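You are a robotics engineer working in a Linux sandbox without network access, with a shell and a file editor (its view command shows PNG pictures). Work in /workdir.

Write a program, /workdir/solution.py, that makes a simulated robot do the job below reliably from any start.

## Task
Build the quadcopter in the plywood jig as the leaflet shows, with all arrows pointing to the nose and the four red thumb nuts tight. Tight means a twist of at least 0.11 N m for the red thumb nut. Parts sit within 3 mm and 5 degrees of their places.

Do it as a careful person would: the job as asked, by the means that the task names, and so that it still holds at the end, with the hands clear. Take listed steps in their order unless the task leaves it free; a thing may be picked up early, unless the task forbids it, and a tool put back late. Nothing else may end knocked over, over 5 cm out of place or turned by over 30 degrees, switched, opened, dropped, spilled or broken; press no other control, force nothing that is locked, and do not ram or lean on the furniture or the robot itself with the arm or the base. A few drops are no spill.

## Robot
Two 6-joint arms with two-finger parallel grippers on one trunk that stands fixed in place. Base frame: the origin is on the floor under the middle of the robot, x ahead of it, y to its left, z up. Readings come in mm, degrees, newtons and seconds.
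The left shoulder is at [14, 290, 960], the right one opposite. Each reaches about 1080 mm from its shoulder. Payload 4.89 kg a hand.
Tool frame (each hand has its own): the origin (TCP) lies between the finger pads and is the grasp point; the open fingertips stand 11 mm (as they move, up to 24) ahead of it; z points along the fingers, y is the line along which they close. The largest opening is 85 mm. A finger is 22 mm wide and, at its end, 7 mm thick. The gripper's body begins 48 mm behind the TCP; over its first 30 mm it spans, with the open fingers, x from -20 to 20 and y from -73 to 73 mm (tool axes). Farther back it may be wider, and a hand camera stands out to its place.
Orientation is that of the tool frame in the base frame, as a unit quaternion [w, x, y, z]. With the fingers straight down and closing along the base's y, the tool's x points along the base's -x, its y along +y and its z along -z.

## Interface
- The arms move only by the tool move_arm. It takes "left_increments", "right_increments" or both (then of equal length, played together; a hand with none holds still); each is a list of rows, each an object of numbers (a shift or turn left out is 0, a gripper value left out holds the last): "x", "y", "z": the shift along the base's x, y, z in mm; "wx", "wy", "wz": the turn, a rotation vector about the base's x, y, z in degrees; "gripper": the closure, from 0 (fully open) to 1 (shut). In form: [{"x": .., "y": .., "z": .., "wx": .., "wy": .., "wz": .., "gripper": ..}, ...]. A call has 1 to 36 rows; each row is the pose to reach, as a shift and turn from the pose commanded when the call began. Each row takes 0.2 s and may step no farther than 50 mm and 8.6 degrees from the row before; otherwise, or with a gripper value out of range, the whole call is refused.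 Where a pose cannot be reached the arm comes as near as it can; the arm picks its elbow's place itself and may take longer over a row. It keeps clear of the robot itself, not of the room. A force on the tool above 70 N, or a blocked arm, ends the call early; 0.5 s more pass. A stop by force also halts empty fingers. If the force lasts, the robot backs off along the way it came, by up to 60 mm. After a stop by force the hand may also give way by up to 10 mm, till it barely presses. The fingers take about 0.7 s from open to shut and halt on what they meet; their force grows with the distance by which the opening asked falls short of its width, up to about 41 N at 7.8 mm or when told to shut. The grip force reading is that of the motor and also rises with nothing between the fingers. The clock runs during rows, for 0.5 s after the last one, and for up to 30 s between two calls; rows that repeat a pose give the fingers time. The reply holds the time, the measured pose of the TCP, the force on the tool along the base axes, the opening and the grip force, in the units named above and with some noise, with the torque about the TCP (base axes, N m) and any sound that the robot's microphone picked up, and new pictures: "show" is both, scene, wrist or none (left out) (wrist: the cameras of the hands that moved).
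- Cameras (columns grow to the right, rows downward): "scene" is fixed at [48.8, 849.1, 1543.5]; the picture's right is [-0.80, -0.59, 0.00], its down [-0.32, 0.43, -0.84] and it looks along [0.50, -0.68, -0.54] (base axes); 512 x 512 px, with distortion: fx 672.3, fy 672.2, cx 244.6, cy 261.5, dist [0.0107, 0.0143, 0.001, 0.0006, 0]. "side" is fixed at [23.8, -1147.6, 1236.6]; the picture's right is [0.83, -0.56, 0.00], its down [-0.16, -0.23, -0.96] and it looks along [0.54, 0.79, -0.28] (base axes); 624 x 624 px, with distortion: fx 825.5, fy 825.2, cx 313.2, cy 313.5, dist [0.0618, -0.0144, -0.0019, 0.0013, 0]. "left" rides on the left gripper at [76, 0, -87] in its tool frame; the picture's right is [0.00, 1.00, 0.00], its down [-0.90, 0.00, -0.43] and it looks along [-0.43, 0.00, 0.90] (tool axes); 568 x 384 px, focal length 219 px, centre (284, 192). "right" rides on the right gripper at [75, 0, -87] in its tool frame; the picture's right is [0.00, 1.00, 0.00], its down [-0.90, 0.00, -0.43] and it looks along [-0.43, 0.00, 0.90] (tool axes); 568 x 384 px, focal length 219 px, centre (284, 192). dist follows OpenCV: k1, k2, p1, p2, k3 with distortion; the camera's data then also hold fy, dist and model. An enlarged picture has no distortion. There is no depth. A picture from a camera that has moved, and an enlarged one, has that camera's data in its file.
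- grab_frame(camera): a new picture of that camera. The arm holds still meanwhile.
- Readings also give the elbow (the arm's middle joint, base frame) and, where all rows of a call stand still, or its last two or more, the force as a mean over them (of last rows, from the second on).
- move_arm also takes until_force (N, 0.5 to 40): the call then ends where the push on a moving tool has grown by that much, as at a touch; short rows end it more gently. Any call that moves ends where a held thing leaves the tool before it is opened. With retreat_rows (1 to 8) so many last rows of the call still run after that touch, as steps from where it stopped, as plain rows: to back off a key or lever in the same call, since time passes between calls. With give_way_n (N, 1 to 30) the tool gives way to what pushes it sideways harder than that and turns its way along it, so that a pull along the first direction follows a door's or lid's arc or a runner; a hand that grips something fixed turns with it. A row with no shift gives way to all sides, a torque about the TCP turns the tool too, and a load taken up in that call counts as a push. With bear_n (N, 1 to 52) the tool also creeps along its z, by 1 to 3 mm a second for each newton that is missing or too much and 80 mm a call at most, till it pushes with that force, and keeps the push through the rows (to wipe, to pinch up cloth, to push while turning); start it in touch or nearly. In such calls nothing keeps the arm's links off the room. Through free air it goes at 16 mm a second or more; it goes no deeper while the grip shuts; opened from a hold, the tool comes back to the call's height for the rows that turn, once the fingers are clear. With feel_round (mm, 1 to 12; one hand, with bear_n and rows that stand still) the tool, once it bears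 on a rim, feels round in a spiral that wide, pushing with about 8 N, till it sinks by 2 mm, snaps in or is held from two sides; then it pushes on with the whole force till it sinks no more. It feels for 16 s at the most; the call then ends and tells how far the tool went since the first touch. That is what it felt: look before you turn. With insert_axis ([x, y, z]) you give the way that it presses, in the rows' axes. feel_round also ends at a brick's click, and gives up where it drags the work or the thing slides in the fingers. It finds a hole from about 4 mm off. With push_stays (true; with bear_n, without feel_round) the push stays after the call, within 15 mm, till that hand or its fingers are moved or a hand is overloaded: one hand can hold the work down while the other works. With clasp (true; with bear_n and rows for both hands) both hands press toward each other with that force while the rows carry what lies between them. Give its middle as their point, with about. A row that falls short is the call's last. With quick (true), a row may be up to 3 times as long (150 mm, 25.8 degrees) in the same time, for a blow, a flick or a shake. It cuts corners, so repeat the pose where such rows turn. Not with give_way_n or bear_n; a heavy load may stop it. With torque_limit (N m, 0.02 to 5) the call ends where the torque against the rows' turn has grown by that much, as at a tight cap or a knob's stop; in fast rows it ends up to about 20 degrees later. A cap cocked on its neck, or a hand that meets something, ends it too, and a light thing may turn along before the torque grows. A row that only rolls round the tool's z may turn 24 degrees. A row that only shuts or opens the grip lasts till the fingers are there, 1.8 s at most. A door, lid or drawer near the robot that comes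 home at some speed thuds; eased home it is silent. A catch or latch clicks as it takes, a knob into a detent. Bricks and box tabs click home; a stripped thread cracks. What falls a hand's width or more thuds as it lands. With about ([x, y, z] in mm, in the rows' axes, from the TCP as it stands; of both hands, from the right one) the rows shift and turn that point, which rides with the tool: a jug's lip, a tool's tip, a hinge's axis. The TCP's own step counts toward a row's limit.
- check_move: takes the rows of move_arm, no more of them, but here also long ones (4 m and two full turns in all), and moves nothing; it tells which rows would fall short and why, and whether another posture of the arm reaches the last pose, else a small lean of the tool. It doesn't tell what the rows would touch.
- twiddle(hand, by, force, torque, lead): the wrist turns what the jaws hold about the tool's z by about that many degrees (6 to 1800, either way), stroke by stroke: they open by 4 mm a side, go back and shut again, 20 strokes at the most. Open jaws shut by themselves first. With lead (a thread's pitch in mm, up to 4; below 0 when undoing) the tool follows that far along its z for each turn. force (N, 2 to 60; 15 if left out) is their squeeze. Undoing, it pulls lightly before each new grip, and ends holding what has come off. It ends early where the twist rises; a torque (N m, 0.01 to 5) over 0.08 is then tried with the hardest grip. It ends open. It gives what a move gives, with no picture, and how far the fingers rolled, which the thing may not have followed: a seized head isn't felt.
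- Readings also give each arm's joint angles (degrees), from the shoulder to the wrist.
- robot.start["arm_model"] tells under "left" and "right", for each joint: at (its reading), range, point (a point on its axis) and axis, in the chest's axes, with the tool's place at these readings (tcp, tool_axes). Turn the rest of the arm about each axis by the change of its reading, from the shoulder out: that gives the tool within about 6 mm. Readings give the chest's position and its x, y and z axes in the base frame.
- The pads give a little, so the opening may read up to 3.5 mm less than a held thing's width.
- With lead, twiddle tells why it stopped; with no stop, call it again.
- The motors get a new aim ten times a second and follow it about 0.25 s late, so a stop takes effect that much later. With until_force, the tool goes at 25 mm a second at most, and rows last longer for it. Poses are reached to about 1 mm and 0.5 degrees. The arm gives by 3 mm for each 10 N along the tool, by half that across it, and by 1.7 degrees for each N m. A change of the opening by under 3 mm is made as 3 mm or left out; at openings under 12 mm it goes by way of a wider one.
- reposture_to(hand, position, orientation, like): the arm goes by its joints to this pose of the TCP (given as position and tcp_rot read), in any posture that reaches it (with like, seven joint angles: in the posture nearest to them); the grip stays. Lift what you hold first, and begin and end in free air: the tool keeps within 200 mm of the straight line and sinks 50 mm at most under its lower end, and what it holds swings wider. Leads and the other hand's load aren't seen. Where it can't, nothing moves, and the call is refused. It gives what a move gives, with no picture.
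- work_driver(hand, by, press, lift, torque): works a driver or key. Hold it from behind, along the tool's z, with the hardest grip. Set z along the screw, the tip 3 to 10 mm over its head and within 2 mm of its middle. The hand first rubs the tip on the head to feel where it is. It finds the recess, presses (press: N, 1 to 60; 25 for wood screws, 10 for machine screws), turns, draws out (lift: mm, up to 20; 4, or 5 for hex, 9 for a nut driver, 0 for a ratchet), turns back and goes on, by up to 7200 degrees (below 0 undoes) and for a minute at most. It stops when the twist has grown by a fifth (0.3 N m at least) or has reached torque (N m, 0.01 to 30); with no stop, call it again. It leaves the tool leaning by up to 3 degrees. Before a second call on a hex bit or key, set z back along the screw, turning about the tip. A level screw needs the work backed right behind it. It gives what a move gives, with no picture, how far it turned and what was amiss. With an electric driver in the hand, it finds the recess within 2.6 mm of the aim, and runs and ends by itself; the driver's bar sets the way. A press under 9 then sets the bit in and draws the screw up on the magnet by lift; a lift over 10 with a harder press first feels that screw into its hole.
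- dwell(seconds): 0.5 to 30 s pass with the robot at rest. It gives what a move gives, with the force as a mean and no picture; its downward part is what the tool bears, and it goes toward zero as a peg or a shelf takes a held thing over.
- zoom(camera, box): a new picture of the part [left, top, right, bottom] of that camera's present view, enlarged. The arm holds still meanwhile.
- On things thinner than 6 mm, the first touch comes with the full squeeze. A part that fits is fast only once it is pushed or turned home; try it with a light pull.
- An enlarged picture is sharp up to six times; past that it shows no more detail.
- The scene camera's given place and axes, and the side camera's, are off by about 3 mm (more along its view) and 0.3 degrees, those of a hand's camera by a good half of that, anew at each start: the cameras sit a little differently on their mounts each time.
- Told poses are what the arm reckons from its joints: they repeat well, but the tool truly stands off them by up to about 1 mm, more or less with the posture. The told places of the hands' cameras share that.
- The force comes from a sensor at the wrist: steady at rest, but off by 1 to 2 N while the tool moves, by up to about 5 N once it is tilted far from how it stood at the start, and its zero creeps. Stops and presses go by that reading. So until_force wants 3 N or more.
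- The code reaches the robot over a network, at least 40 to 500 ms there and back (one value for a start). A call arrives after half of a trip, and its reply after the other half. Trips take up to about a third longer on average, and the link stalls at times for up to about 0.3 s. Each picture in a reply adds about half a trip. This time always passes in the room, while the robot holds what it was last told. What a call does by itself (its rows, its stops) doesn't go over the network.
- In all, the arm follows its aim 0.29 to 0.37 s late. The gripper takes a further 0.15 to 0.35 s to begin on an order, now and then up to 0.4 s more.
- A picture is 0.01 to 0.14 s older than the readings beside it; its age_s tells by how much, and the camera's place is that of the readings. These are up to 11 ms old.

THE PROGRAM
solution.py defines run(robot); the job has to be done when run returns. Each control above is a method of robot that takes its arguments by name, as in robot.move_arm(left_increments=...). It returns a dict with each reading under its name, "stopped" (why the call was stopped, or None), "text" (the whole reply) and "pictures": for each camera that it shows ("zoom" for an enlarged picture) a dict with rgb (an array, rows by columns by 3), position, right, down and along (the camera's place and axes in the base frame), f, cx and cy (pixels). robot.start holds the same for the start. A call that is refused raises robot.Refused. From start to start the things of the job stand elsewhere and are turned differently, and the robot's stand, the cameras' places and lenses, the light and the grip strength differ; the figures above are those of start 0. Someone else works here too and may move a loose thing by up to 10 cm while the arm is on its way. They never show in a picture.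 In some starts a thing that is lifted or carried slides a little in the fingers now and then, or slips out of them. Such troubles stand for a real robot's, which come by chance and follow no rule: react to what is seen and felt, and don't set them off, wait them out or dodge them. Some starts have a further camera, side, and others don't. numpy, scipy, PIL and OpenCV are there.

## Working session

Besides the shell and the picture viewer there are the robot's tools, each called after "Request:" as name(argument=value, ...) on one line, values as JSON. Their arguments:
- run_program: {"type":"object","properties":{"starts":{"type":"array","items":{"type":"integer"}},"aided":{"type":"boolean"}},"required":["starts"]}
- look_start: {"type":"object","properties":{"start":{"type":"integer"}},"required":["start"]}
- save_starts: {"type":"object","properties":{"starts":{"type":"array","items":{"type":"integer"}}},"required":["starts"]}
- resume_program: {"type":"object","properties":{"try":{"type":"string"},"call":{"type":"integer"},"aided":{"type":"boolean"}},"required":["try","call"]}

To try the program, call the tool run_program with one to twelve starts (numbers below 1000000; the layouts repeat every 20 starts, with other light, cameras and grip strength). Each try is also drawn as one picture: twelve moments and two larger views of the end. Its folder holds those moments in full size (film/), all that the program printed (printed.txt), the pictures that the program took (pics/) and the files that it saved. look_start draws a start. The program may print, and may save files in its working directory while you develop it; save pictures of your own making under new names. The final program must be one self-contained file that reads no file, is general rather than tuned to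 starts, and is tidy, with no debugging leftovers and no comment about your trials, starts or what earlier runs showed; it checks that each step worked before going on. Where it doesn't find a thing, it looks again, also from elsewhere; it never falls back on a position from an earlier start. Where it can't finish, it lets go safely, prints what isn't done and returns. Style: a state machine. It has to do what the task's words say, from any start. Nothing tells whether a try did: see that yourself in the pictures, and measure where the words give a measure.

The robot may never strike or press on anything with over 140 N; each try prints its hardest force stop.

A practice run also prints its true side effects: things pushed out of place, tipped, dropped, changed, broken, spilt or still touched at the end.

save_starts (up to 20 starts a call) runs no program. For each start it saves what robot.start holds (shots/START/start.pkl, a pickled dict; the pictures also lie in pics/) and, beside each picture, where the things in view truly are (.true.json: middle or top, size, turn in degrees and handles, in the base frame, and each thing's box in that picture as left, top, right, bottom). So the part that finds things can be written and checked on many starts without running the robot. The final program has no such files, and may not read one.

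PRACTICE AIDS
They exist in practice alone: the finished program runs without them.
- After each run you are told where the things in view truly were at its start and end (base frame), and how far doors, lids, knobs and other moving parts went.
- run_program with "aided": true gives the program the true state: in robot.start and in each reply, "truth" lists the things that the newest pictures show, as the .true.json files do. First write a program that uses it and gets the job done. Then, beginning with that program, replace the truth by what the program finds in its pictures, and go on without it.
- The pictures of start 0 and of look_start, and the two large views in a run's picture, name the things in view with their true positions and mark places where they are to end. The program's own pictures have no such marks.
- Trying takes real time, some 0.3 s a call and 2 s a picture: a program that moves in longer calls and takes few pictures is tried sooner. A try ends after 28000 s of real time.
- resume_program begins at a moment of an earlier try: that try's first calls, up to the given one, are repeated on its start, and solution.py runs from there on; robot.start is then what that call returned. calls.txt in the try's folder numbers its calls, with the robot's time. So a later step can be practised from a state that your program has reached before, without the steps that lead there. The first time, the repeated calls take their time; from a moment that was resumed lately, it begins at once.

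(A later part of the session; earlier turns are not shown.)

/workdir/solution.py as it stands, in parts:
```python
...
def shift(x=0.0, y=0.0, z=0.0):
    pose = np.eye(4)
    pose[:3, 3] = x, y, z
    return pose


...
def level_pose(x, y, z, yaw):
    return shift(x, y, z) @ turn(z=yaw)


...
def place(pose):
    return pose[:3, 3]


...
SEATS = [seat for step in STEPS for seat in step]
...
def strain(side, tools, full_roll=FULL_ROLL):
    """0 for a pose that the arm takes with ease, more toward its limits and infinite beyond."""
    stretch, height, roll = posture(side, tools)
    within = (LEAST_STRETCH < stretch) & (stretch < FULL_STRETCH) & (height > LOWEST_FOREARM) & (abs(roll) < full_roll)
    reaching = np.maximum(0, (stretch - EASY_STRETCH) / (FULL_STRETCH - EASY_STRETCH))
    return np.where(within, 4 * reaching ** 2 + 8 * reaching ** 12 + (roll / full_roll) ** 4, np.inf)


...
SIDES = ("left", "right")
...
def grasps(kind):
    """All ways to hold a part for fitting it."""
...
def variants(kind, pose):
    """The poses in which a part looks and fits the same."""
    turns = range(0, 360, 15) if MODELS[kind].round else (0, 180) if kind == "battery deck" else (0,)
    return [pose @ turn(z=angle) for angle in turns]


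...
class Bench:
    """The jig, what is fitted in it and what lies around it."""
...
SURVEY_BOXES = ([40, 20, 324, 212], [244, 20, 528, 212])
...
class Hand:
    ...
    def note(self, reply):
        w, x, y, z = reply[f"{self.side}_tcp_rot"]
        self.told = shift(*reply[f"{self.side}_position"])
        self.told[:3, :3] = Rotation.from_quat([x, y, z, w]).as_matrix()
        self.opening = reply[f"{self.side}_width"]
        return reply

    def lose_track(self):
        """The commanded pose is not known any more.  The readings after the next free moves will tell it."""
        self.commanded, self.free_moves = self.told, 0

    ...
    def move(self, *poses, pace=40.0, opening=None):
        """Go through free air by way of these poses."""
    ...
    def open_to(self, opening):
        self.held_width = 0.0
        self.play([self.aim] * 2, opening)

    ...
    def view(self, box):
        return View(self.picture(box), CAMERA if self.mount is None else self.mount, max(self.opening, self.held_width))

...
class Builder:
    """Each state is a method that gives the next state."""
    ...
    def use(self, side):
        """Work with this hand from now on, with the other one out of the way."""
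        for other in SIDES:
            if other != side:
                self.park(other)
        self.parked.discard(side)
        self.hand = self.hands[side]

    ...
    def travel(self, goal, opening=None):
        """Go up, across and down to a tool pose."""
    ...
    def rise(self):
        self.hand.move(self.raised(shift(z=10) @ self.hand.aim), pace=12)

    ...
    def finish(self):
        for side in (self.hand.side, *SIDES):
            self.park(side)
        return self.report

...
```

View /workdir/v/a.png

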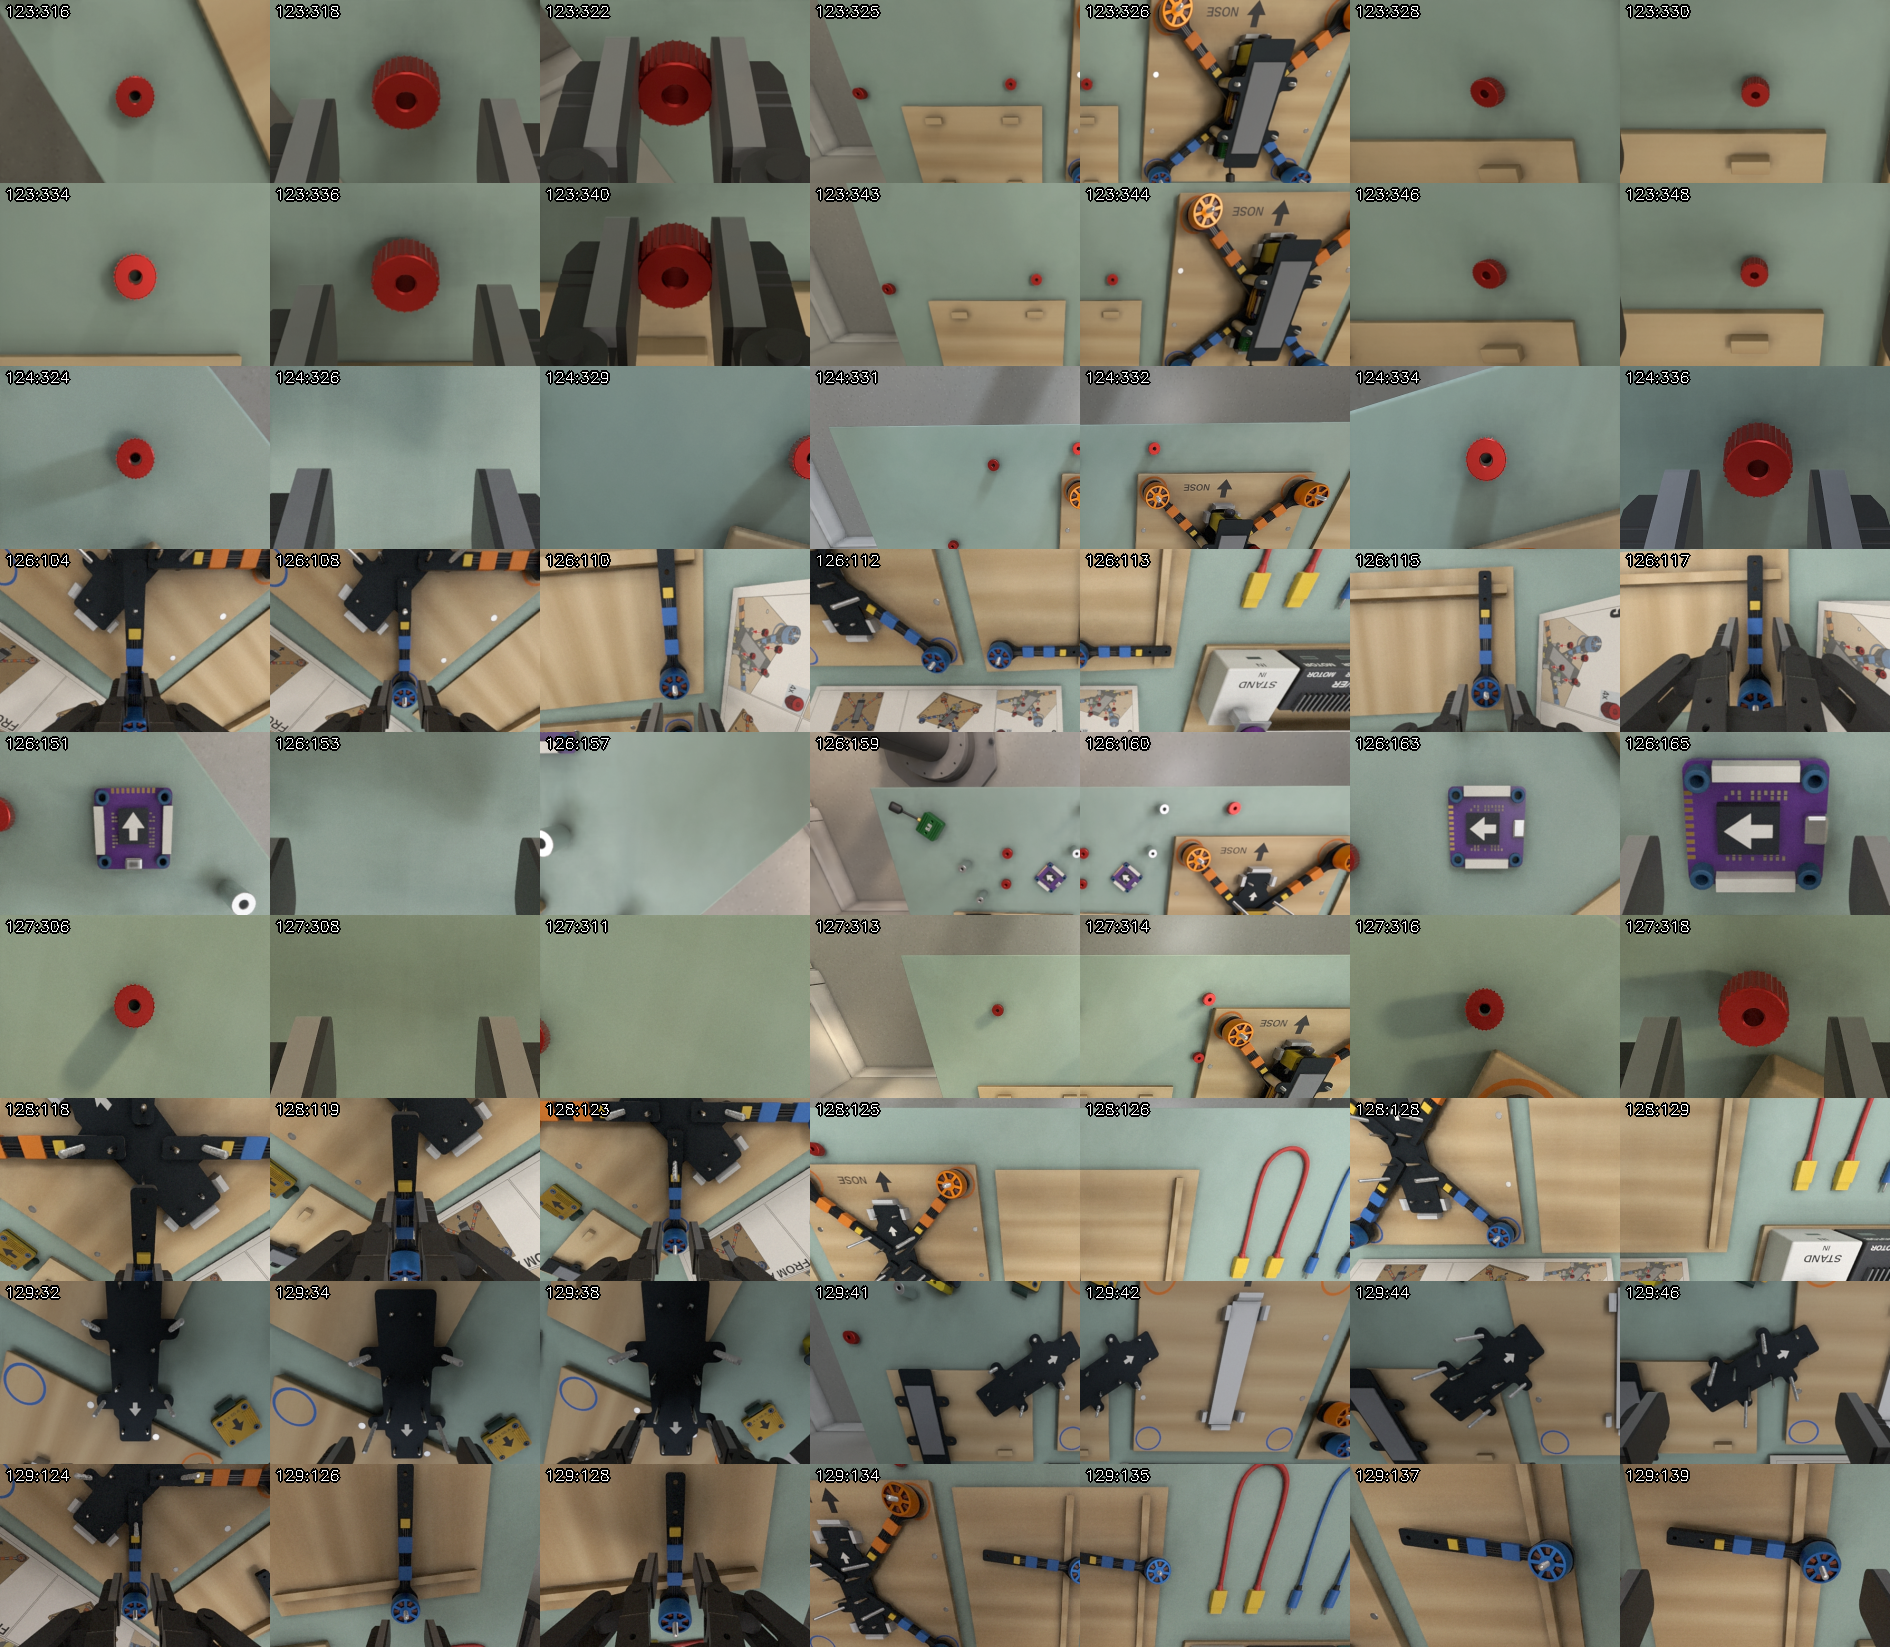

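View /workdir/v/b.png

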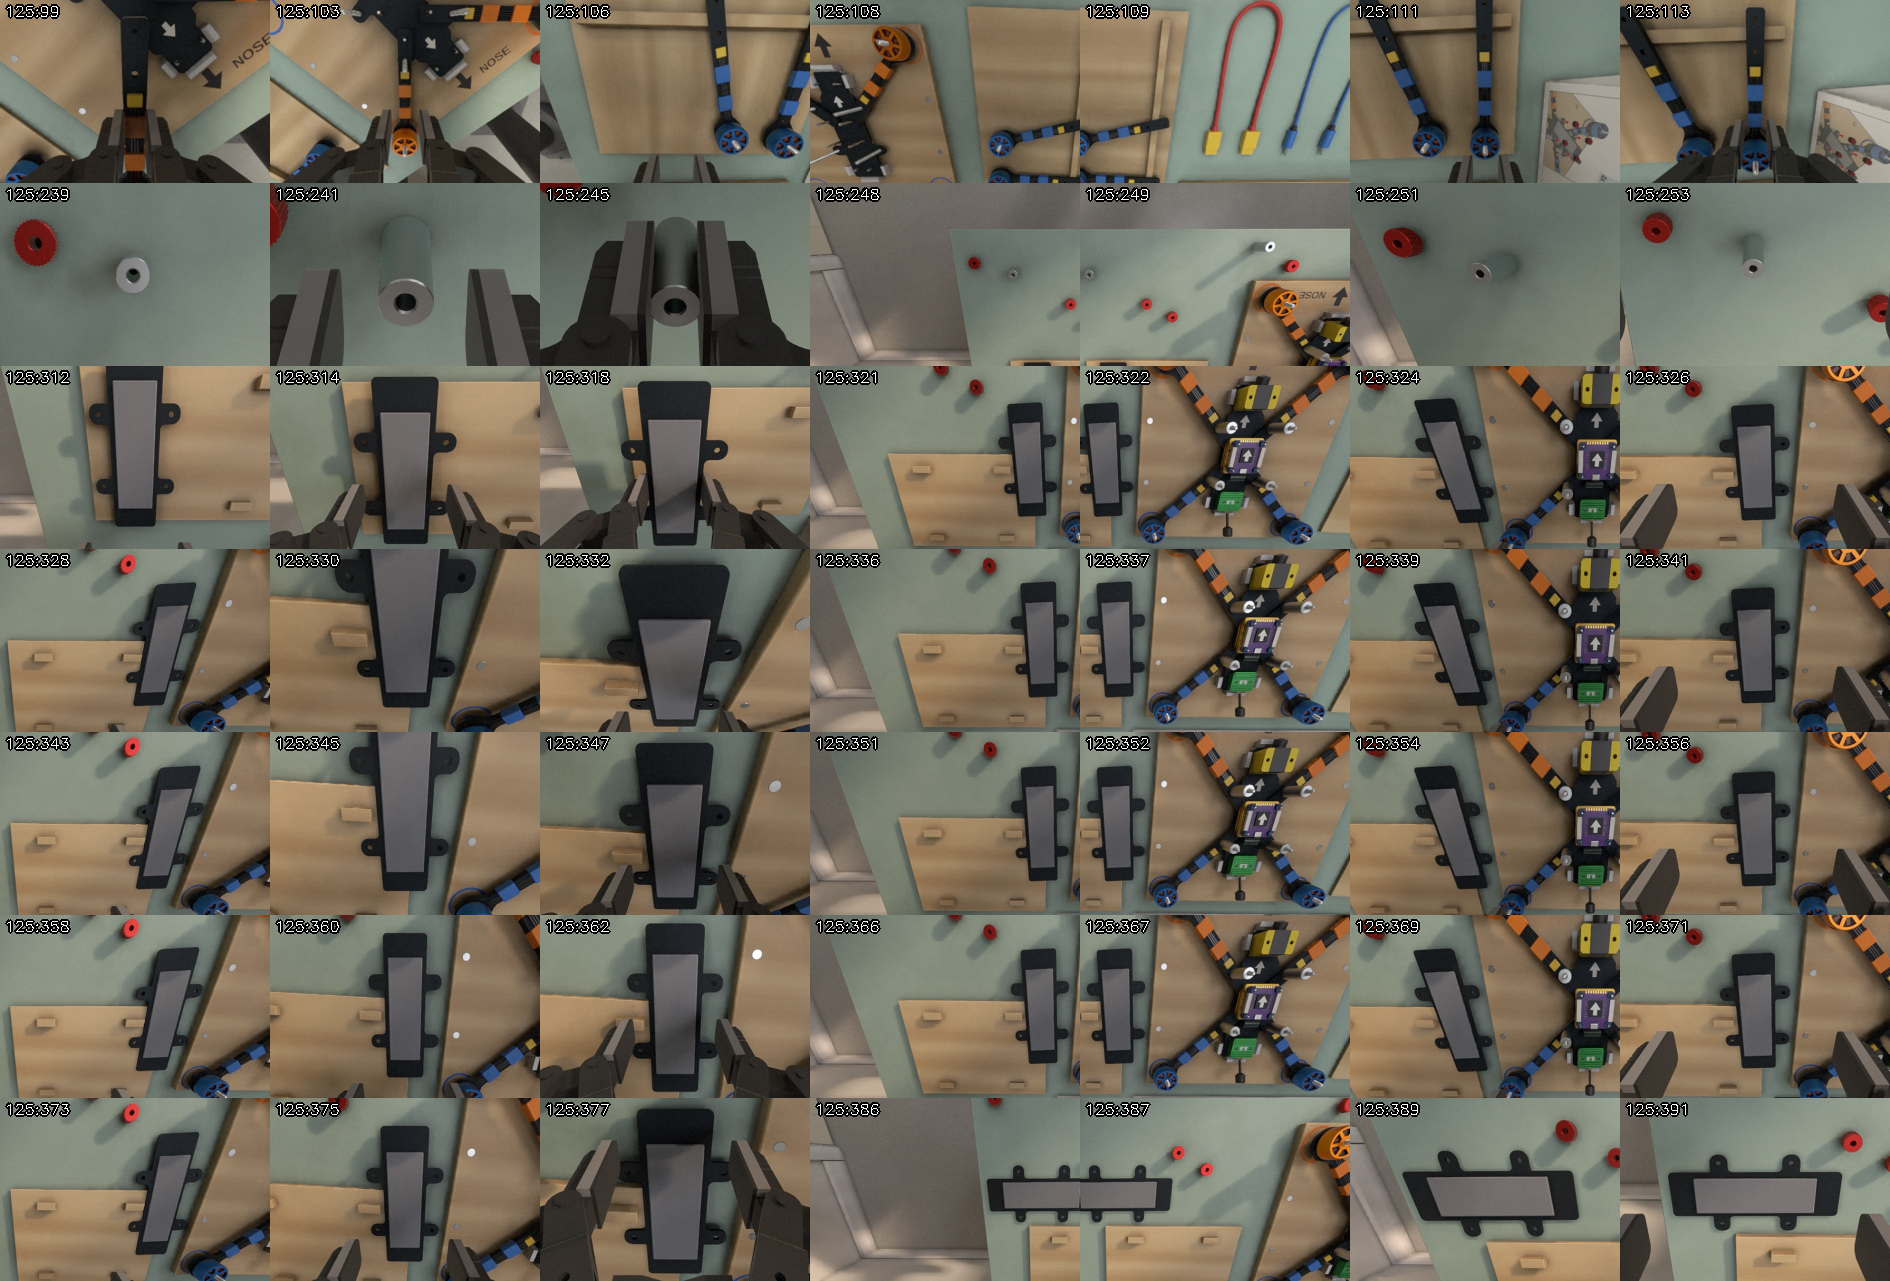

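```bash
cd /workdir && cp dev/final_028.py solution.py && cat >> solution.py <<'E'


def run(robot):
    b = Builder(robot); b.bench = Bench(level_pose(785, -20, 752, 180)); b.bench.fitted = list(SEATS); b.parked = set(SIDES)
    for h in b.hands.values(): h.view(SURVEY_BOXES[0])
    b.use("right"); h = b.hand; K = "right_increments"
    g = next(g for g in grasps("thumb nut") if not g.tilt)
    for seat in SEATS[-4:]:
        goals = [shift(z=1) @ v @ g.pose for v in variants("thumb nut", b.bench.plate @ seat.pose)]
        t = min(goals, key=lambda t: strain("right", t))
        b.travel(shift(z=25) @ t, 25); h.move(t, pace=4); h.move(t, pace=4)
        h.note(robot.move_arm(**{K: [{"gripper": 1}] * 6}))
        r = h.note(robot.dwell(seconds=1)); z0 = r["right_ft_torque"][2]; out = []
        for k in range(1, 11):
            robot.move_arm(**{K: [{"wz": -0.7}] * 3}); r = h.note(robot.dwell(seconds=0.5))
            out.append(f"{-0.7 * k:.1f}:{r['right_ft_torque'][2] - z0:.3f}")
        print(place(t).round(), "width", r["right_width"], " ".join(out))
        h.lose_track(); h.open_to(25); b.rise()
    b.finish()
E
tail -1 runs/028_start120/calls.txt
```

```text
384 1379.0 s move_arm
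```

Request:
resume_program(try="028_start120", call=384)

```text
start 120: the program ran to its end; ended at 1548 s after 111 calls; force stops 0; side effects: none; picture: runs/029_start120/film.png
truly, at the start (base frame, mm): stud plate middle [845.0, -192.0, 774.0], turned -151.0 degrees; orange motor arm middle [700.0, 227.0, 771.0], turned -88.0 degrees; orange motor arm middle [667.0, 59.0, 767.0], turned 172.0 degrees; blue motor arm middle [633.0, 241.0, 761.0], turned -104.0 degrees; blue motor arm middle [894.0, 227.0, 771.0], turned -92.0 degrees; battery deck middle [875.0, -373.0, 756.0], turned -88.0 degrees; speed controller middle [691.0, -236.0, 745.0], turned -89.0 degrees; flight controller middle [721.0, -306.0, 744.0], turned 162.0 degrees; camera pod middle [624.0, -204.0, 752.0], turned -12.0 degrees; video transmitter middle [644.0, -318.0, 756.0], turned -90.0 degrees; frame spacer middle [718.0, -410.0, 755.0], turned 69.0 degrees; frame spacer middle [645.0, -369.0, 755.0], turned -53.0 degrees; frame spacer middle [759.0, -406.0, 755.0], turned -166.0 degrees; frame spacer middle [603.0, -368.0, 755.0], turned -63.0 degrees; red thumb nut middle [611.0, -57.0, 746.0], turned -90.0 degrees; red thumb nut middle [623.0, -261.0, 746.0], turned -68.0 degrees
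truly, at the end (base frame, mm): stud plate middle [785.0, -19.0, 784.0], turned -90.0 degrees; orange motor arm middle [721.0, -84.0, 778.0], turned -134.0 degrees; orange motor arm middle [721.0, 45.0, 778.0], turned 135.0 degrees; blue motor arm middle [848.0, -84.0, 778.0], turned -45.0 degrees; blue motor arm middle [848.0, 45.0, 778.0], turned 45.0 degrees; battery deck middle [785.0, -19.0, 801.0], turned -90.0 degrees; speed controller middle [789.0, -19.0, 774.0], turned -90.0 degrees; flight controller middle [784.0, -19.0, 784.0], turned -90.0 degrees; camera pod middle [716.0, -19.0, 775.0], turned -90.0 degrees; video transmitter middle [863.0, -19.0, 779.0], turned -89.0 degrees; frame spacer middle [817.0, -51.0, 784.0], turned 37.0 degrees; frame spacer middle [817.0, 12.0, 784.0], turned 31.0 degrees; frame spacer middle [753.0, 12.0, 784.0], turned 154.0 degrees; frame spacer middle [753.0, -52.0, 784.0], turned -3.0 degrees; red thumb nut middle [753.0, 13.0, 807.0], turned -112.0 degrees; red thumb nut middle [817.0, 13.0, 807.0], turned -74.0 degrees
[753. -52. 830.] width 15.6 -0.7:0.060 -1.4:0.060 -2.1:0.060 -2.8:0.030 -3.5:0.070 -4.2:0.070 -4.9:0.060 -5.6:0.070 -6.3:0.060 -7.0:0.050
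[817. -52. 830.] width 15.6 -0.7:0.070 -1.4:0.070 -2.1:0.070 -2.8:0.080 -3.5:0.090 -4.2:0.090 -4.9:0.090 -5.6:0.100 -6.3:0.090 -7.0:0.100
[817.  12. 830.] width 15.6 -0.7:0.080 -1.4:0.080 -2.1:0.080 -2.8:0.060 -3.5:0.060 -4.2:0.060 -4.9:0.070 -5.6:0.070 -6.3:0.060 -7.0:0.070
[753.  12. 830.] width 16.1 -0.7:0.050 -1.4:0.050 -2.1:0.060 -2.8:0.060 -3.5:0.050 -4.2:0.050 -4.9:0.060 -5.6:0.060 -6.3:0.050 -7.0:0.060
```

```bash
cd /workdir && cp solution.py dev/probe1.py && cp dev/final_028.py solution.py; for f in $(grep -l "EXP" runs/*/debug.txt | head -4); do echo "== $f"; grep -E "EXP|twiddle" $f | tail -42 | cut -c1-330; done | head -150
```

```text
== runs/018_start28/debug.txt
[332  812] EXP open 76.5 [817.2, -51.3, 830.4] [-1.7, -0.5, 1.0] [0.06, -0.26, -0.03] 24.8 120.1
[333  814] EXP shut 76.5 [817.2, -51.3, 830.4] [-1.4, -0.5, 1.0] [0.06, -0.23, -0.03] 15.6 120.1
[334  817] EXP tight 75.0 [817.2, -51.3, 830.4] [-1.5, -0.7, 1.1] [0.11, -0.25, 0.02] 15.6 121.6
[335  819] EXP tight 73.5 [817.2, -51.3, 830.4] [-1.1, -0.6, 1.6] [0.09, -0.21, 0.03] 15.6 123.1
[336  821] EXP tight 72.2 [817.2, -51.2, 830.4] [-1.3, -0.5, 1.2] [0.06, -0.21, 0.04] 15.6 124.5
[337  823] EXP tight 70.7 [817.3, -51.2, 830.4] [-1.4, -0.7, 1.1] [0.11, -0.24, 0.03] 15.6 125.9
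[338  825] EXP tight 69.3 [817.3, -51.2, 830.4] [-1.1, -0.6, 1.3] [0.1, -0.19, 0.04] 15.6 127.3
[339  827] EXP tight 67.9 [817.3, -51.2, 830.4] [-0.9, -0.6, 1.3] [0.06, -0.16, 0.04] 15.6 128.8
[340  829] EXP tight 66.3 [817.3, -51.1, 830.4] [-1.3, -0.5, 1.2] [0.07, -0.23, 0.05] 15.6 130.2
[341  832] EXP tight 65.0 [817.4, -51.1, 830.4] [-1.3, -0.6, 1.0] [0.07, -0.22, 0.04] 15.6 131.6
[342  834] EXP tight 63.3 [817.4, -51.1, 830.4] [-1.5, -0.9, 0.9] [0.11, -0.26, 0.04] 16.0 133.2
[343  836] EXP tight 62.0 [817.4, -51.1, 830.4] [-1.6, -0.8, 1.2] [0.11, -0.26, 0.05] 16.0 134.7
[344  838] EXP tight 60.2 [817.4, -51.1, 830.4] [-1.0, -0.8, 1.0] [0.1, -0.18, 0.05] 16.0 136.4
[345  840] EXP tight 58.7 [817.5, -51.0, 830.4] [-1.4, -0.3, 1.2] [0.04, -0.26, 0.04] 16.0 137.9
[346  842] EXP tight 57.3 [817.5, -51.0, 830.4] [-1.1, -0.8, 1.1] [0.09, -0.21, 0.03] 16.0 139.3
[347  844] EXP tight 55.9 [817.2, -51.2, 830.4] [-1.8, -1.0, 1.2] [0.09, -0.27, 0.03] 16.0 140.8
[348  846] EXP more 49.9 [817.4, -51.2, 830.4] [-0.9, -0.9, 1.5] [0.12, -0.29, 0.01] 16.0 146.7
[349  849] EXP more 43.7 [817.5, -51.3, 830.3] [-1.0, -0.9, 0.8] [0.07, -0.21, -0.01] 15.6 152.8
[350  851] EXP more 37.8 [817.6, -51.3, 830.3] [-1.1, -1.0, 1.0] [0.07, -0.26, 0.02] 15.6 158.8
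[351  853] EXP more 31.8 [817.7, -51.4, 830.3] [-0.5, -1.0, 1.0] [0.05, -0.15, 0.04] 15.6 164.7
[352  855] EXP more 25.9 [817.7, -51.5, 830.3] [-1.0, -1.5, 1.1] [0.1, -0.22, 0.03] 16.0 170.7
[353  857] EXP more 21.1 [817.2, -52.5, 830.2] [-2.6, 4.3, 1.1] [0.04, -0.15, 0.03] 16.0 175.3
[354  858] EXP more 21.1 [817.4, -52.8, 830.1] [-3.3, 5.8, 0.7] [0.14, -0.15, 0.02] 16.0 175.2
[355  859] EXP more 20.9 [817.4, -52.9, 830.1] [-3.7, 6.3, 0.9] [0.11, -0.17, 0.03] 16.0 175.5
[356  860] EXP more 20.7 [817.6, -53.1, 830.3] [-2.8, 11.4, 0.9] [0.18, -0.25, -0.06] 16.0 175.3
[357  862] EXP more 20.7 [817.6, -53.2, 830.4] [-3.0, 11.2, 0.7] [0.22, -0.24, -0.05] 16.0 175.3
[358  863] EXP more 20.4 [817.6, -53.5, 830.4] [-4.4, 13.6, 1.0] [0.27, -0.24, -0.02] 16.0 175.4
[359  864] EXP more 20.4 [817.7, -53.8, 830.6] [-5.2, 15.8, 0.7] [0.35, -0.26, -0.04] 16.0 175.4
[360  865] EXP more 20.2 [817.8, -54.1, 830.8] [-5.6, 18.4, 1.5] [0.33, -0.22, -0.02] 16.0 175.6
[361  866] EXP more 20.2 [817.9, -54.3, 831.0] [-6.2, 20.3, 1.6] [0.4, -0.2, -0.04] 16.0 175.5
[362  867] EXP more 20.0 [818.1, -54.5, 831.2] [-6.8, 22.1, 1.3] [0.46, -0.18, -0.06] 16.0 175.4
[363  868] EXP more 19.8 [818.3, -55.0, 831.5] [-8.3, 22.7, 3.1] [0.48, -0.12, -0.05] 16.0 175.4
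[364  871] EXP undo 25.9 [818.2, -55.5, 831.9] [-7.8, 23.7, 3.0] [0.49, -0.08, -0.07] 16.0 169.3
[365  873] EXP undo 31.8 [818.3, -55.5, 832.0] [-8.2, 21.3, 4.0] [0.54, -0.07, -0.06] 16.0 163.6
[366  875] EXP undo 37.9 [818.0, -55.9, 832.1] [-9.1, 21.1, 4.9] [0.4, -0.16, -0.07] 15.6 157.3
[367  877] EXP undo 43.9 [817.4, -56.5, 832.4] [-8.9, 20.2, 4.5] [0.43, -0.07, -0.08] 16.0 151.3
[368  879] EXP undo 49.9 [819.7, -60.8, 834.8] [-4.6, 10.8, 8.2] [0.33, -0.19, -0.06] 16.0 145.2
[369  881] EXP undo 55.7 [821.8, -65.2, 834.7] [-1.5, 0.5, 8.4] [0.07, -0.26, -0.06] 16.0 139.4
[370  883] EXP undo 61.6 [822.0, -65.2, 834.3] [-2.8, -1.0, 8.9] [-0.06, -0.23, -0.03] 16.0 133.4
[371  885] EXP undo 67.7 [821.8, -65.8, 833.7] [-0.5, -1.0, 6.7] [0.03, -0.29, -0.05] 15.6 127.5
[372  888] EXP undo 73.5 [821.9, -66.0, 833.5] [0.5, -0.6, 6.6] [-0.03, -0.3, -0.08] 15.6 121.8
[373  890] EXP undo 79.4 [821.9, -66.3, 833.4] [-0.1, -0.8, 7.0] [0.0, -0.34, -0.06] 15.6 115.7
== runs/019_start23/debug.txt
[323  720]     twiddle {'hand': 'right', 'by': 1800, 'force': 20, 'torque': 0.17, 'lead': 0.7} pos [754.6, 96.8, 830.6] F [-0.9, 0.3, -0.2] T [-0.05, -0.12, -0.01] w 24.8 |  0
[327  802]     twiddle {'hand': 'right', 'by': 1800, 'force': 20, 'torque': 0.17, 'lead': 0.7} pos [754.4, 96.8, 830.6] F [-0.9, 0.4, 0.0] T [-0.06, -0.11, 0.01] w 24.8 | the twist at the wrist rose to the torque asked for 0
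[359  933]     twiddle {'hand': 'left', 'by': 1800, 'force': 20, 'torque': 0.17, 'lead': 0.7} pos [816.2, 162.0, 831.7] F [-0.3, -1.0, 0.0] T [0.16, -0.04, 0.0] w 24.8 |  0
[362 1004]     twiddle {'hand': 'left', 'by': 1800, 'force': 20, 'torque': 0.17, 'lead': 0.7} pos [815.5, 162.1, 828.6] F [-0.4, -0.3, -0.2] T [0.06, -0.06, 0.01] w 24.8 |  0
[365 1037]     twiddle {'hand': 'left', 'by': 1800, 'force': 20, 'torque': 0.17, 'lead': 0.7} pos [816.3, 161.4, 829.6] F [0.5, -0.1, 0.6] T [0.04, 0.07, -0.01] w 24.8 | the twist at the wrist rose to the torque asked for 0
[384 1135]     twiddle {'hand': 'left', 'by': 1800, 'force': 20, 'torque': 0.17, 'lead': 0.7} pos [752.6, 161.5, 829.8] F [0.2, -0.5, 0.5] T [0.1, 0.03, -0.01] w 24.8 |  0
[387 1208]     twiddle {'hand': 'left', 'by': 1800, 'force': 20, 'torque': 0.17, 'lead': 0.7} pos [752.5, 162.1, 829.8] F [0.1, -1.0, 0.0] T [0.16, 0.02, 0.02] w 24.8 |  0
[390 1242]     twiddle {'hand': 'left', 'by': 1800, 'force': 20, 'torque': 0.17, 'lead': 0.7} pos [752.8, 162.0, 829.7] F [0.1, -0.3, 0.2] T [0.05, 0.01, 0.01] w 24.8 | the twist at the wrist rose to the torque asked for 0
[409 1335]     twiddle {'hand': 'left', 'by': 1800, 'force': 20, 'torque': 0.17, 'lead': 0.7} pos [816.2, 97.4, 830.9] F [0.3, -0.3, 0.0] T [0.05, 0.04, 0.01] w 24.8 |  0
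[412 1408]     twiddle {'hand': 'left', 'by': 1800, 'force': 20, 'torque': 0.17, 'lead': 0.7} pos [816.7, 98.1, 828.3] F [0.4, -0.1, -0.2] T [0.02, 0.06, 0.0] w 24.8 |  0
[415 1441]     twiddle {'hand': 'left', 'by': 1800, 'force': 20, 'torque': 0.17, 'lead': 0.7} pos [816.0, 97.5, 828.8] F [-0.2, -0.3, 0.5] T [0.05, -0.03, 0.03] w 24.8 | the twist at the wrist rose to the torque asked for 0
[417 1444] EXP open 166.3 F [0.4, 0.2, 0.0] T [-0.01, 0.07, 0.01] 24.8 0.0
[418 1447] EXP shut 166.3 F [0.2, 0.5, 0.1] T [0.03, 0.0, 0.03] 15.5 0.0
[419 1449] EXP shut 166.3 F [0.1, 0.5, 0.0] T [0.05, 0.0, 0.03] 15.5 0.0
[420 1451] EXP   open 166.3 F [-0.1, 0.1, 0.0] T [0.0, -0.02, 0.01] 25.6 0.0
[421 1463]     twiddle {'hand': 'left', 'by': 360, 'force': 20, 'torque': 0.12, 'lead': 0.7} pos [816.4, 97.4, 829.8] F [0.1, -0.3, 0.2] T [0.05, 0.02, 0.02] w 24.8 | the twist at the wrist rose to the torque asked for 0
[421 1463] EXP twiddle 0.12 166.4 F [0.1, -0.3, 0.2] T [0.05, 0.02, 0.02] 24.8 0.2
[422 1475]     twiddle {'hand': 'left', 'by': 360, 'force': 20, 'torque': 0.17, 'lead': 0.7} pos [816.4, 97.5, 829.8] F [0.2, -0.2, 0.3] T [0.04, 0.02, 0.01] w 24.8 | the twist at the wrist rose to the torque asked for 0
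[422 1475] EXP twiddle 0.17 165.5 F [0.2, -0.2, 0.3] T [0.04, 0.02, 0.01] 24.8 -0.8
[423 1507]     twiddle {'hand': 'left', 'by': 360, 'force': 20, 'torque': 0.22, 'lead': 0.7} pos [816.4, 97.7, 829.3] F [-0.3, -0.2, 0.1] T [0.03, -0.03, 0.01] w 24.8 | the twist at the wrist rose to the torque asked for 0
[423 1507] EXP twiddle 0.22 101.3 F [-0.3, -0.2, 0.1] T [0.03, -0.03, 0.01] 24.8 -65.0
[424 1538]     twiddle {'hand': 'left', 'by': 360, 'force': 20, 'torque': 0.3, 'lead': 0.7} pos [817.1, 98.2, 828.7] F [0.2, 0.0, 0.1] T [0.0, 0.05, 0.01] w 24.8 | it turns too hard, or the strokes slip, at about 0.24 N m 0
[424 1538] EXP twiddle 0.3 62.5 F [0.2, 0.0, 0.1] T [0.0, 0.05, 0.01] 24.8 -103.8
[425 1570]     twiddle {'hand': 'left', 'by': 360, 'force': 20, 'torque': 0.4, 'lead': 0.7} pos [816.2, 96.8, 827.8] F [0.0, 0.3, -0.2] T [-0.02, 0.01, 0.02] w 24.8 |  0
[425 1570] EXP twiddle 0.4 63.2 F [0.0, 0.3, -0.2] T [-0.02, 0.01, 0.02] 24.8 -102.8
[426 1599]     twiddle {'hand': 'left', 'by': 360, 'force': 20, 'torque': 0.6, 'lead': 0.7} pos [816.4, 97.1, 827.1] F [0.3, -0.2, -0.2] T [0.04, 0.05, 0.01] w 24.8 |  0
[426 1599] EXP twiddle 0.6 63.9 F [0.3, -0.2, -0.2] T [0.04, 0.05, 0.01] 24.8 -102.0
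== runs/019_start27/debug.txt
[323  717]     twiddle {'hand': 'left', 'by': 1800, 'force': 20, 'torque': 0.17, 'lead': 0.7} pos [866.8, 162.9, 831.2] F [-1.3, -0.3, 0.2] T [0.02, -0.18, 0.0] w 24.8 |  0
[326  789]     twiddle {'hand': 'left', 'by': 1800, 'force': 20, 'torque': 0.17, 'lead': 0.7} pos [867.2, 163.4, 829.3] F [-1.3, 0.0, 0.1] T [-0.01, -0.17, 0.01] w 24.8 |  0
[330  823]     twiddle {'hand': 'left', 'by': 1800, 'force': 20, 'torque': 0.17, 'lead': 0.7} pos [867.0, 162.9, 829.8] F [-1.0, 0.2, -0.2] T [-0.04, -0.12, 0.01] w 24.8 | the twist at the wrist rose to the torque asked for 0
[349  916]     twiddle {'hand': 'left', 'by': 1800, 'force': 20, 'torque': 0.17, 'lead': 0.7} pos [802.8, 163.3, 830.4] F [-1.1, -0.1, 0.2] T [0.0, -0.16, 0.0] w 24.8 |  0
[352  988]     twiddle {'hand': 'left', 'by': 1800, 'force': 20, 'torque': 0.17, 'lead': 0.7} pos [802.6, 163.3, 828.6] F [-0.7, 0.5, 0.1] T [-0.07, -0.11, 0.01] w 24.8 |  0
[355 1022]     twiddle {'hand': 'left', 'by': 1800, 'force': 20, 'torque': 0.17, 'lead': 0.7} pos [802.6, 163.0, 828.5] F [-0.8, 0.1, -0.2] T [-0.02, -0.11, 0.01] w 24.8 | the twist at the wrist rose to the torque asked for 0
[389 1162]     twiddle {'hand': 'left', 'by': 1800, 'force': 20, 'torque': 0.17, 'lead': 0.7} pos [802.7, 97.9, 831.3] F [-1.0, -0.4, 1.0] T [0.06, -0.15, 0.02] w 24.8 |  0
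[392 1233]     twiddle {'hand': 'left', 'by': 1800, 'force': 20, 'torque': 0.17, 'lead': 0.7} pos [802.9, 99.2, 830.0] F [-1.1, -0.2, 0.1] T [0.03, -0.15, 0.01] w 24.8 |  0
[395 1268]     twiddle {'hand': 'left', 'by': 1800, 'force': 20, 'torque': 0.17, 'lead': 0.7} pos [803.4, 99.2, 829.5] F [-0.8, 0.1, 0.4] T [0.0, -0.11, 0.01] w 24.8 | the twist at the wrist rose to the torque asked for 0
[429 1409]     twiddle {'hand': 'left', 'by': 1800, 'force': 20, 'torque': 0.17, 'lead': 0.7} pos [866.5, 97.9, 831.8] F [-0.9, 0.1, -0.5] T [0.0, -0.12, 0.0] w 24.8 |  0
[432 1481]     twiddle {'hand': 'left', 'by': 1800, 'force': 20, 'torque': 0.17, 'lead': 0.7} pos [867.0, 98.0, 829.2] F [-0.8, 0.1, 0.7] T [0.0, -0.11, 0.0] w 24.8 |  0
[435 1514]     twiddle {'hand': 'left', 'by': 1800, 'force': 20, 'torque': 0.17, 'lead': 0.7} pos [866.2, 98.6, 830.0] F [-0.7, -0.3, 0.2] T [0.07, -0.1, -0.01] w 24.8 | the twist at the wrist rose to the torque asked for 0
[437 1517] EXP open 167.3 F [-0.7, 0.1, 0.3] T [0.01, -0.09, 0.0] 24.8 0.0
[438 1520] EXP shut 167.3 F [-0.6, -0.9, 1.2] T [0.02, -0.04, 0.01] 16.0 -0.1
[439 1521] EXP shut 167.3 F [-1.0, -0.8, 1.1] T [0.04, -0.1, 0.02] 16.0 0.0
[440 1523] EXP   open 167.3 F [-1.2, -0.2, 0.0] T [0.05, -0.16, 0.0] 26.0 0.1
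[441 1536]     twiddle {'hand': 'left', 'by': 360, 'force': 20, 'torque': 0.12, 'lead': 0.7} pos [867.0, 98.9, 829.6] F [-1.5, -0.3, 0.2] T [0.06, -0.22, -0.01] w 24.8 | the twist at the wrist rose to the torque asked for 0
[441 1536] EXP twiddle 0.12 155.9 F [-1.5, -0.3, 0.2] T [0.06, -0.22, -0.01] 24.8 -11.4
[442 1548]     twiddle {'hand': 'left', 'by': 360, 'force': 20, 'torque': 0.17, 'lead': 0.7} pos [867.2, 98.4, 829.6] F [-1.3, 0.4, 0.1] T [-0.04, -0.17, 0.0] w 24.8 | the twist at the wrist rose to the torque asked for 0
[442 1548] EXP twiddle 0.17 151.3 F [-1.3, 0.4, 0.1] T [-0.04, -0.17, 0.0] 24.8 -15.9
[443 1592]     twiddle {'hand': 'left', 'by': 360, 'force': 20, 'torque': 0.22, 'lead': 0.7} pos [867.0, 98.3, 829.4] F [-0.1, 0.4, 0.5] T [-0.03, 0.0, -0.01] w 24.8 |  0
[443 1592] EXP twiddle 0.22 151.0 F [-0.1, 0.4, 0.5] T [-0.03, 0.0, -0.01] 24.8 -16.1
[444 1634]     twiddle {'hand': 'left', 'by': 360, 'force': 20, 'torque': 0.3, 'lead': 0.7} pos [866.6, 98.7, 829.3] F [-1.0, -0.3, 0.3] T [0.06, -0.13, 0.0] w 24.8 | it turns too hard, or the strokes slip, at about 0.21 N m 0
[444 1634] EXP twiddle 0.3 167.8 F [-1.0, -0.3, 0.3] T [0.06, -0.13, 0.0] 24.8 0.8
[445 1675]     twiddle {'hand': 'left', 'by': 360, 'force': 20, 'torque': 0.4, 'lead': 0.7} pos [866.5, 98.7, 829.2] F [-0.9, -0.1, 0.0] T [0.04, -0.14, -0.01] w 24.8 |  0
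[445 1675] EXP twiddle 0.4 164.5 F [-0.9, -0.1, 0.0] T [0.04, -0.14, -0.01] 24.8 -2.7
[446 1704]     twiddle {'hand': 'left', 'by': 360, 'force': 20, 'torque': 0.6, 'lead': 0.7} pos [866.7, 98.6, 829.0] F [-0.6, 0.5, 1.1] T [-0.04, -0.09, 0.0] w 24.8 | it turns too hard, or the strokes slip, at about 0.20 N m 0
[446 1704] EXP twiddle 0.6 103.2 F [-0.6, 0.5, 1.1] T [-0.04, -0.09, 0.0] 24.8 -63.9
== runs/019_start31/debug.txt
[320  713]     twiddle {'hand': 'right', 'by': 1800, 'force': 20, 'torque': 0.17, 'lead': 0.7} pos [752.9, 98.6, 833.4] F [-0.7, -0.5, 0.1] T [0.05, -0.08, -0.01] w 24.8 |  0
[324  797]     twiddle {'hand': 'right', 'by': 1800, 'force': 20, 'torque': 0.17, 'lead': 0.7} pos [752.7, 98.8, 831.1] F [0.1, -0.7, -0.1] T [0.1, 0.02, 0.0] w 24.8 | the twist at the wrist rose to the torque asked for 0
[343  896]     twiddle {'hand': 'right', 'by': 1800, 'force': 20, 'torque': 0.17, 'lead': 0.7} pos [752.4, 162.4, 832.1] F [0.2, 0.0, 0.3] T [-0.01, 0.05, -0.01] w 24.8 |  0
[347  980]     twiddle {'hand': 'right', 'by': 1800, 'force': 20, 'torque': 0.17, 'lead': 0.7} pos [752.6, 162.5, 831.2] F [-0.2, -0.3, 0.2] T [0.02, -0.01, -0.01] w 24.8 | the twist at the wrist rose to the torque asked for 0
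[367 1083]     twiddle {'hand': 'left', 'by': 1800, 'force': 20, 'torque': 0.17, 'lead': 0.7} pos [816.2, 162.2, 831.4] F [-1.3, -0.1, -0.2] T [-0.02, -0.2, -0.01] w 24.5 |  0
[371 1156]     twiddle {'hand': 'left', 'by': 1800, 'force': 20, 'torque': 0.17, 'lead': 0.7} pos [816.4, 161.2, 828.6] F [-1.0, 0.1, -0.6] T [-0.08, -0.17, -0.02] w 24.8 |  0
[374 1190]     twiddle {'hand': 'left', 'by': 1800, 'force': 20, 'torque': 0.17, 'lead': 0.7} pos [816.1, 161.3, 830.2] F [-0.7, 0.0, -0.7] T [-0.04, -0.11, 0.01] w 24.8 | the twist at the wrist rose to the torque asked for 0
[393 1287]     twiddle {'hand': 'left', 'by': 1800, 'force': 20, 'torque': 0.17, 'lead': 0.7} pos [816.6, 98.1, 832.3] F [-1.2, -0.4, -0.1] T [0.02, -0.22, 0.01] w 24.8 |  0
[397 1362]     twiddle {'hand': 'left', 'by': 1800, 'force': 20, 'torque': 0.17, 'lead': 0.7} pos [816.4, 97.9, 830.0] F [-1.0, 0.6, -0.4] T [-0.14, -0.18, 0.01] w 24.8 |  0
[401 1388]     twiddle {'hand': 'left', 'by': 1800, 'force': 20, 'torque': 0.17, 'lead': 0.7} pos [816.7, 97.4, 830.1] F [-0.8, 0.5, -0.2] T [-0.13, -0.15, 0.02] w 24.8 | the twist at the wrist rose to the torque asked for 0
[403 1390] EXP open 166.3 F [-0.6, 0.4, -0.4] T [-0.11, -0.14, 0.02] 24.8 0.1
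[404 1393] EXP shut 166.3 F [-0.7, 0.4, 0.2] T [-0.1, -0.15, 0.01] 15.5 0.1
[405 1395] EXP shut 166.3 F [-0.6, 0.1, -0.1] T [-0.06, -0.14, 0.02] 15.5 0.1
[406 1397] EXP   open 166.3 F [-0.5, 0.5, -0.2] T [-0.12, -0.12, 0.02] 25.6 0.1
[407 1409]     twiddle {'hand': 'left', 'by': 360, 'force': 20, 'torque': 0.12, 'lead': 0.7} pos [817.0, 97.6, 830.1] F [-1.1, 0.0, -0.3] T [-0.05, -0.21, 0.01] w 24.8 | the twist at the wrist rose to the torque asked for 0
[407 1409] EXP twiddle 0.12 162.9 F [-1.1, 0.0, -0.3] T [-0.05, -0.21, 0.01] 24.8 -3.3
[408 1422]     twiddle {'hand': 'left', 'by': 360, 'force': 20, 'torque': 0.17, 'lead': 0.7} pos [817.1, 97.5, 830.0] F [-1.0, 0.5, -0.1] T [-0.14, -0.2, 0.02] w 24.8 | the twist at the wrist rose to the torque asked for 0
[408 1422] EXP twiddle 0.17 157.6 F [-1.0, 0.5, -0.1] T [-0.14, -0.2, 0.02] 24.8 -8.6
[409 1435]     twiddle {'hand': 'left', 'by': 360, 'force': 20, 'torque': 0.22, 'lead': 0.7} pos [817.3, 97.3, 830.0] F [-0.1, -0.5, 0.0] T [0.02, -0.05, 0.01] w 24.8 | the twist at the wrist rose to the torque asked for 0
[409 1435] EXP twiddle 0.22 148.2 F [-0.1, -0.5, 0.0] T [0.02, -0.05, 0.01] 24.8 -18.0
[410 1469]     twiddle {'hand': 'left', 'by': 360, 'force': 20, 'torque': 0.3, 'lead': 0.7} pos [816.6, 97.1, 829.8] F [-0.8, 0.4, -0.6] T [-0.1, -0.15, 0.03] w 24.8 |  0
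[410 1469] EXP twiddle 0.3 149.3 F [-0.8, 0.4, -0.6] T [-0.1, -0.15, 0.03] 24.8 -17.0
[411 1502]     twiddle {'hand': 'left', 'by': 360, 'force': 20, 'torque': 0.4, 'lead': 0.7} pos [815.3, 97.8, 829.1] F [-1.3, 0.1, -0.6] T [-0.06, -0.22, 0.0] w 24.8 |  0
[411 1502] EXP twiddle 0.4 149.9 F [-1.3, 0.1, -0.6] T [-0.06, -0.22, 0.0] 24.8 -16.5
[412 1531]     twiddle {'hand': 'left', 'by': 360, 'force': 20, 'torque': 0.6, 'lead': 0.7} pos [816.1, 97.2, 828.0] F [-1.1, 0.0, -0.7] T [-0.08, -0.18, 0.01] w 24.8 | it turns too hard, or the strokes slip, at about 0.28 N m 0
[412 1531] EXP twiddle 0.6 135.3 F [-1.1, 0.0, -0.7] T [-0.08, -0.18, 0.01] 24.8 -30.9
```

```bash
cd /workdir && grep -A1 -E "twiddle" runs/027_start1057/debug.txt | cut -c1-420 | head -40
```

```text
[338  728]     twiddle {'hand': 'right', 'by': 1800, 'force': 20, 'torque': 0.125, 'lead': 0.7} pos [753.9, 61.8, 831.9] F [0.3, 0.0, 0.6] T [0.0, 0.03, 0.02] w 24.8 |  0
[338  728]       text fingers rolled: 1120.0 / strokes: 7
[342  810]     twiddle {'hand': 'right', 'by': 1800, 'force': 20, 'torque': 0.125, 'lead': 0.7} pos [753.2, 62.0, 830.9] F [-0.3, 0.3, 0.4] T [-0.01, -0.05, 0.0] w 24.8 | the twist at the wrist rose to the torque asked for 0
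[342  810]       text fingers rolled: 1064.0 / strokes: 8 / stopped: the twist at the wrist rose to the torque asked for
[343  829]     twiddle {'hand': 'right', 'by': 120, 'force': 20, 'torque': 0.2, 'lead': 0.7} pos [753.5, 61.6, 830.7] F [0.8, 0.2, 1.1] T [-0.03, 0.11, 0.04] w 24.8 |  0
[343  829]       text fingers rolled: 120.0 / strokes: 3
--
[379  948]     twiddle {'hand': 'right', 'by': 1800, 'force': 20, 'torque': 0.125, 'lead': 0.7} pos [753.5, -2.2, 831.9] F [-0.2, 0.3, 0.7] T [-0.04, -0.02, 0.0] w 24.8 |  0
[379  948]       text fingers rolled: 1120.0 / strokes: 7
[383 1031]     twiddle {'hand': 'right', 'by': 1800, 'force': 20, 'torque': 0.125, 'lead': 0.7} pos [753.4, -2.2, 830.2] F [-0.2, 0.3, 0.3] T [-0.04, -0.03, 0.01] w 24.8 | the twist at the wrist rose to the torque asked for 0
[383 1031]       text fingers rolled: 1038.0 / strokes: 8 / stopped: the twist at the wrist rose to the torque asked for
[384 1049]     twiddle {'hand': 'right', 'by': 120, 'force': 20, 'torque': 0.2, 'lead': 0.7} pos [753.4, -2.3, 829.9] F [0.4, -0.2, 0.1] T [0.04, 0.05, 0.0] w 25.2 |  0
[384 1049]       text fingers rolled: 120.0 / strokes: 3
--
[421 1172]     twiddle {'hand': 'right', 'by': 1800, 'force': 20, 'torque': 0.125, 'lead': 0.7} pos [817.7, -2.1, 829.7] F [0.2, 0.4, 0.7] T [-0.07, 0.03, 0.02] w 24.8 |  0
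[421 1172]       text fingers rolled: 1120.0 / strokes: 7
[425 1255]     twiddle {'hand': 'right', 'by': 1800, 'force': 20, 'torque': 0.125, 'lead': 0.7} pos [817.3, -2.0, 829.2] F [0.9, -0.3, 0.1] T [0.03, 0.15, 0.0] w 24.8 | the twist at the wrist rose to the torque asked for 0
[425 1255]       text fingers rolled: 1038.0 / strokes: 8 / stopped: the twist at the wrist rose to the torque asked for
[426 1274]     twiddle {'hand': 'right', 'by': 120, 'force': 20, 'torque': 0.2, 'lead': 0.7} pos [816.9, -1.8, 829.0] F [0.5, 0.1, 0.3] T [-0.01, 0.11, 0.03] w 24.8 |  0
[426 1274]       text fingers rolled: 120.0 / strokes: 3
--
[463 1396]     twiddle {'hand': 'right', 'by': 1800, 'force': 20, 'torque': 0.125, 'lead': 0.7} pos [818.1, 61.7, 831.6] F [0.4, 0.4, 0.2] T [-0.04, 0.08, -0.01] w 24.8 |  0
[463 1396]       text fingers rolled: 1120.0 / strokes: 7
[467 1478]     twiddle {'hand': 'right', 'by': 1800, 'force': 20, 'torque': 0.125, 'lead': 0.7} pos [817.2, 61.5, 828.2] F [0.5, 0.4, 0.8] T [-0.08, 0.07, 0.02] w 24.8 | the twist at the wrist rose to the torque asked for 0
[467 1478]       text fingers rolled: 1064.0 / strokes: 8 / stopped: the twist at the wrist rose to the torque asked for
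[468 1497]     twiddle {'hand': 'right', 'by': 120, 'force': 20, 'torque': 0.2, 'lead': 0.7} pos [817.5, 61.4, 828.3] F [0.9, -0.3, 0.1] T [0.05, 0.14, 0.04] w 24.8 |  0
[468 1497]       text fingers rolled: 120.0 / strokes: 3
```

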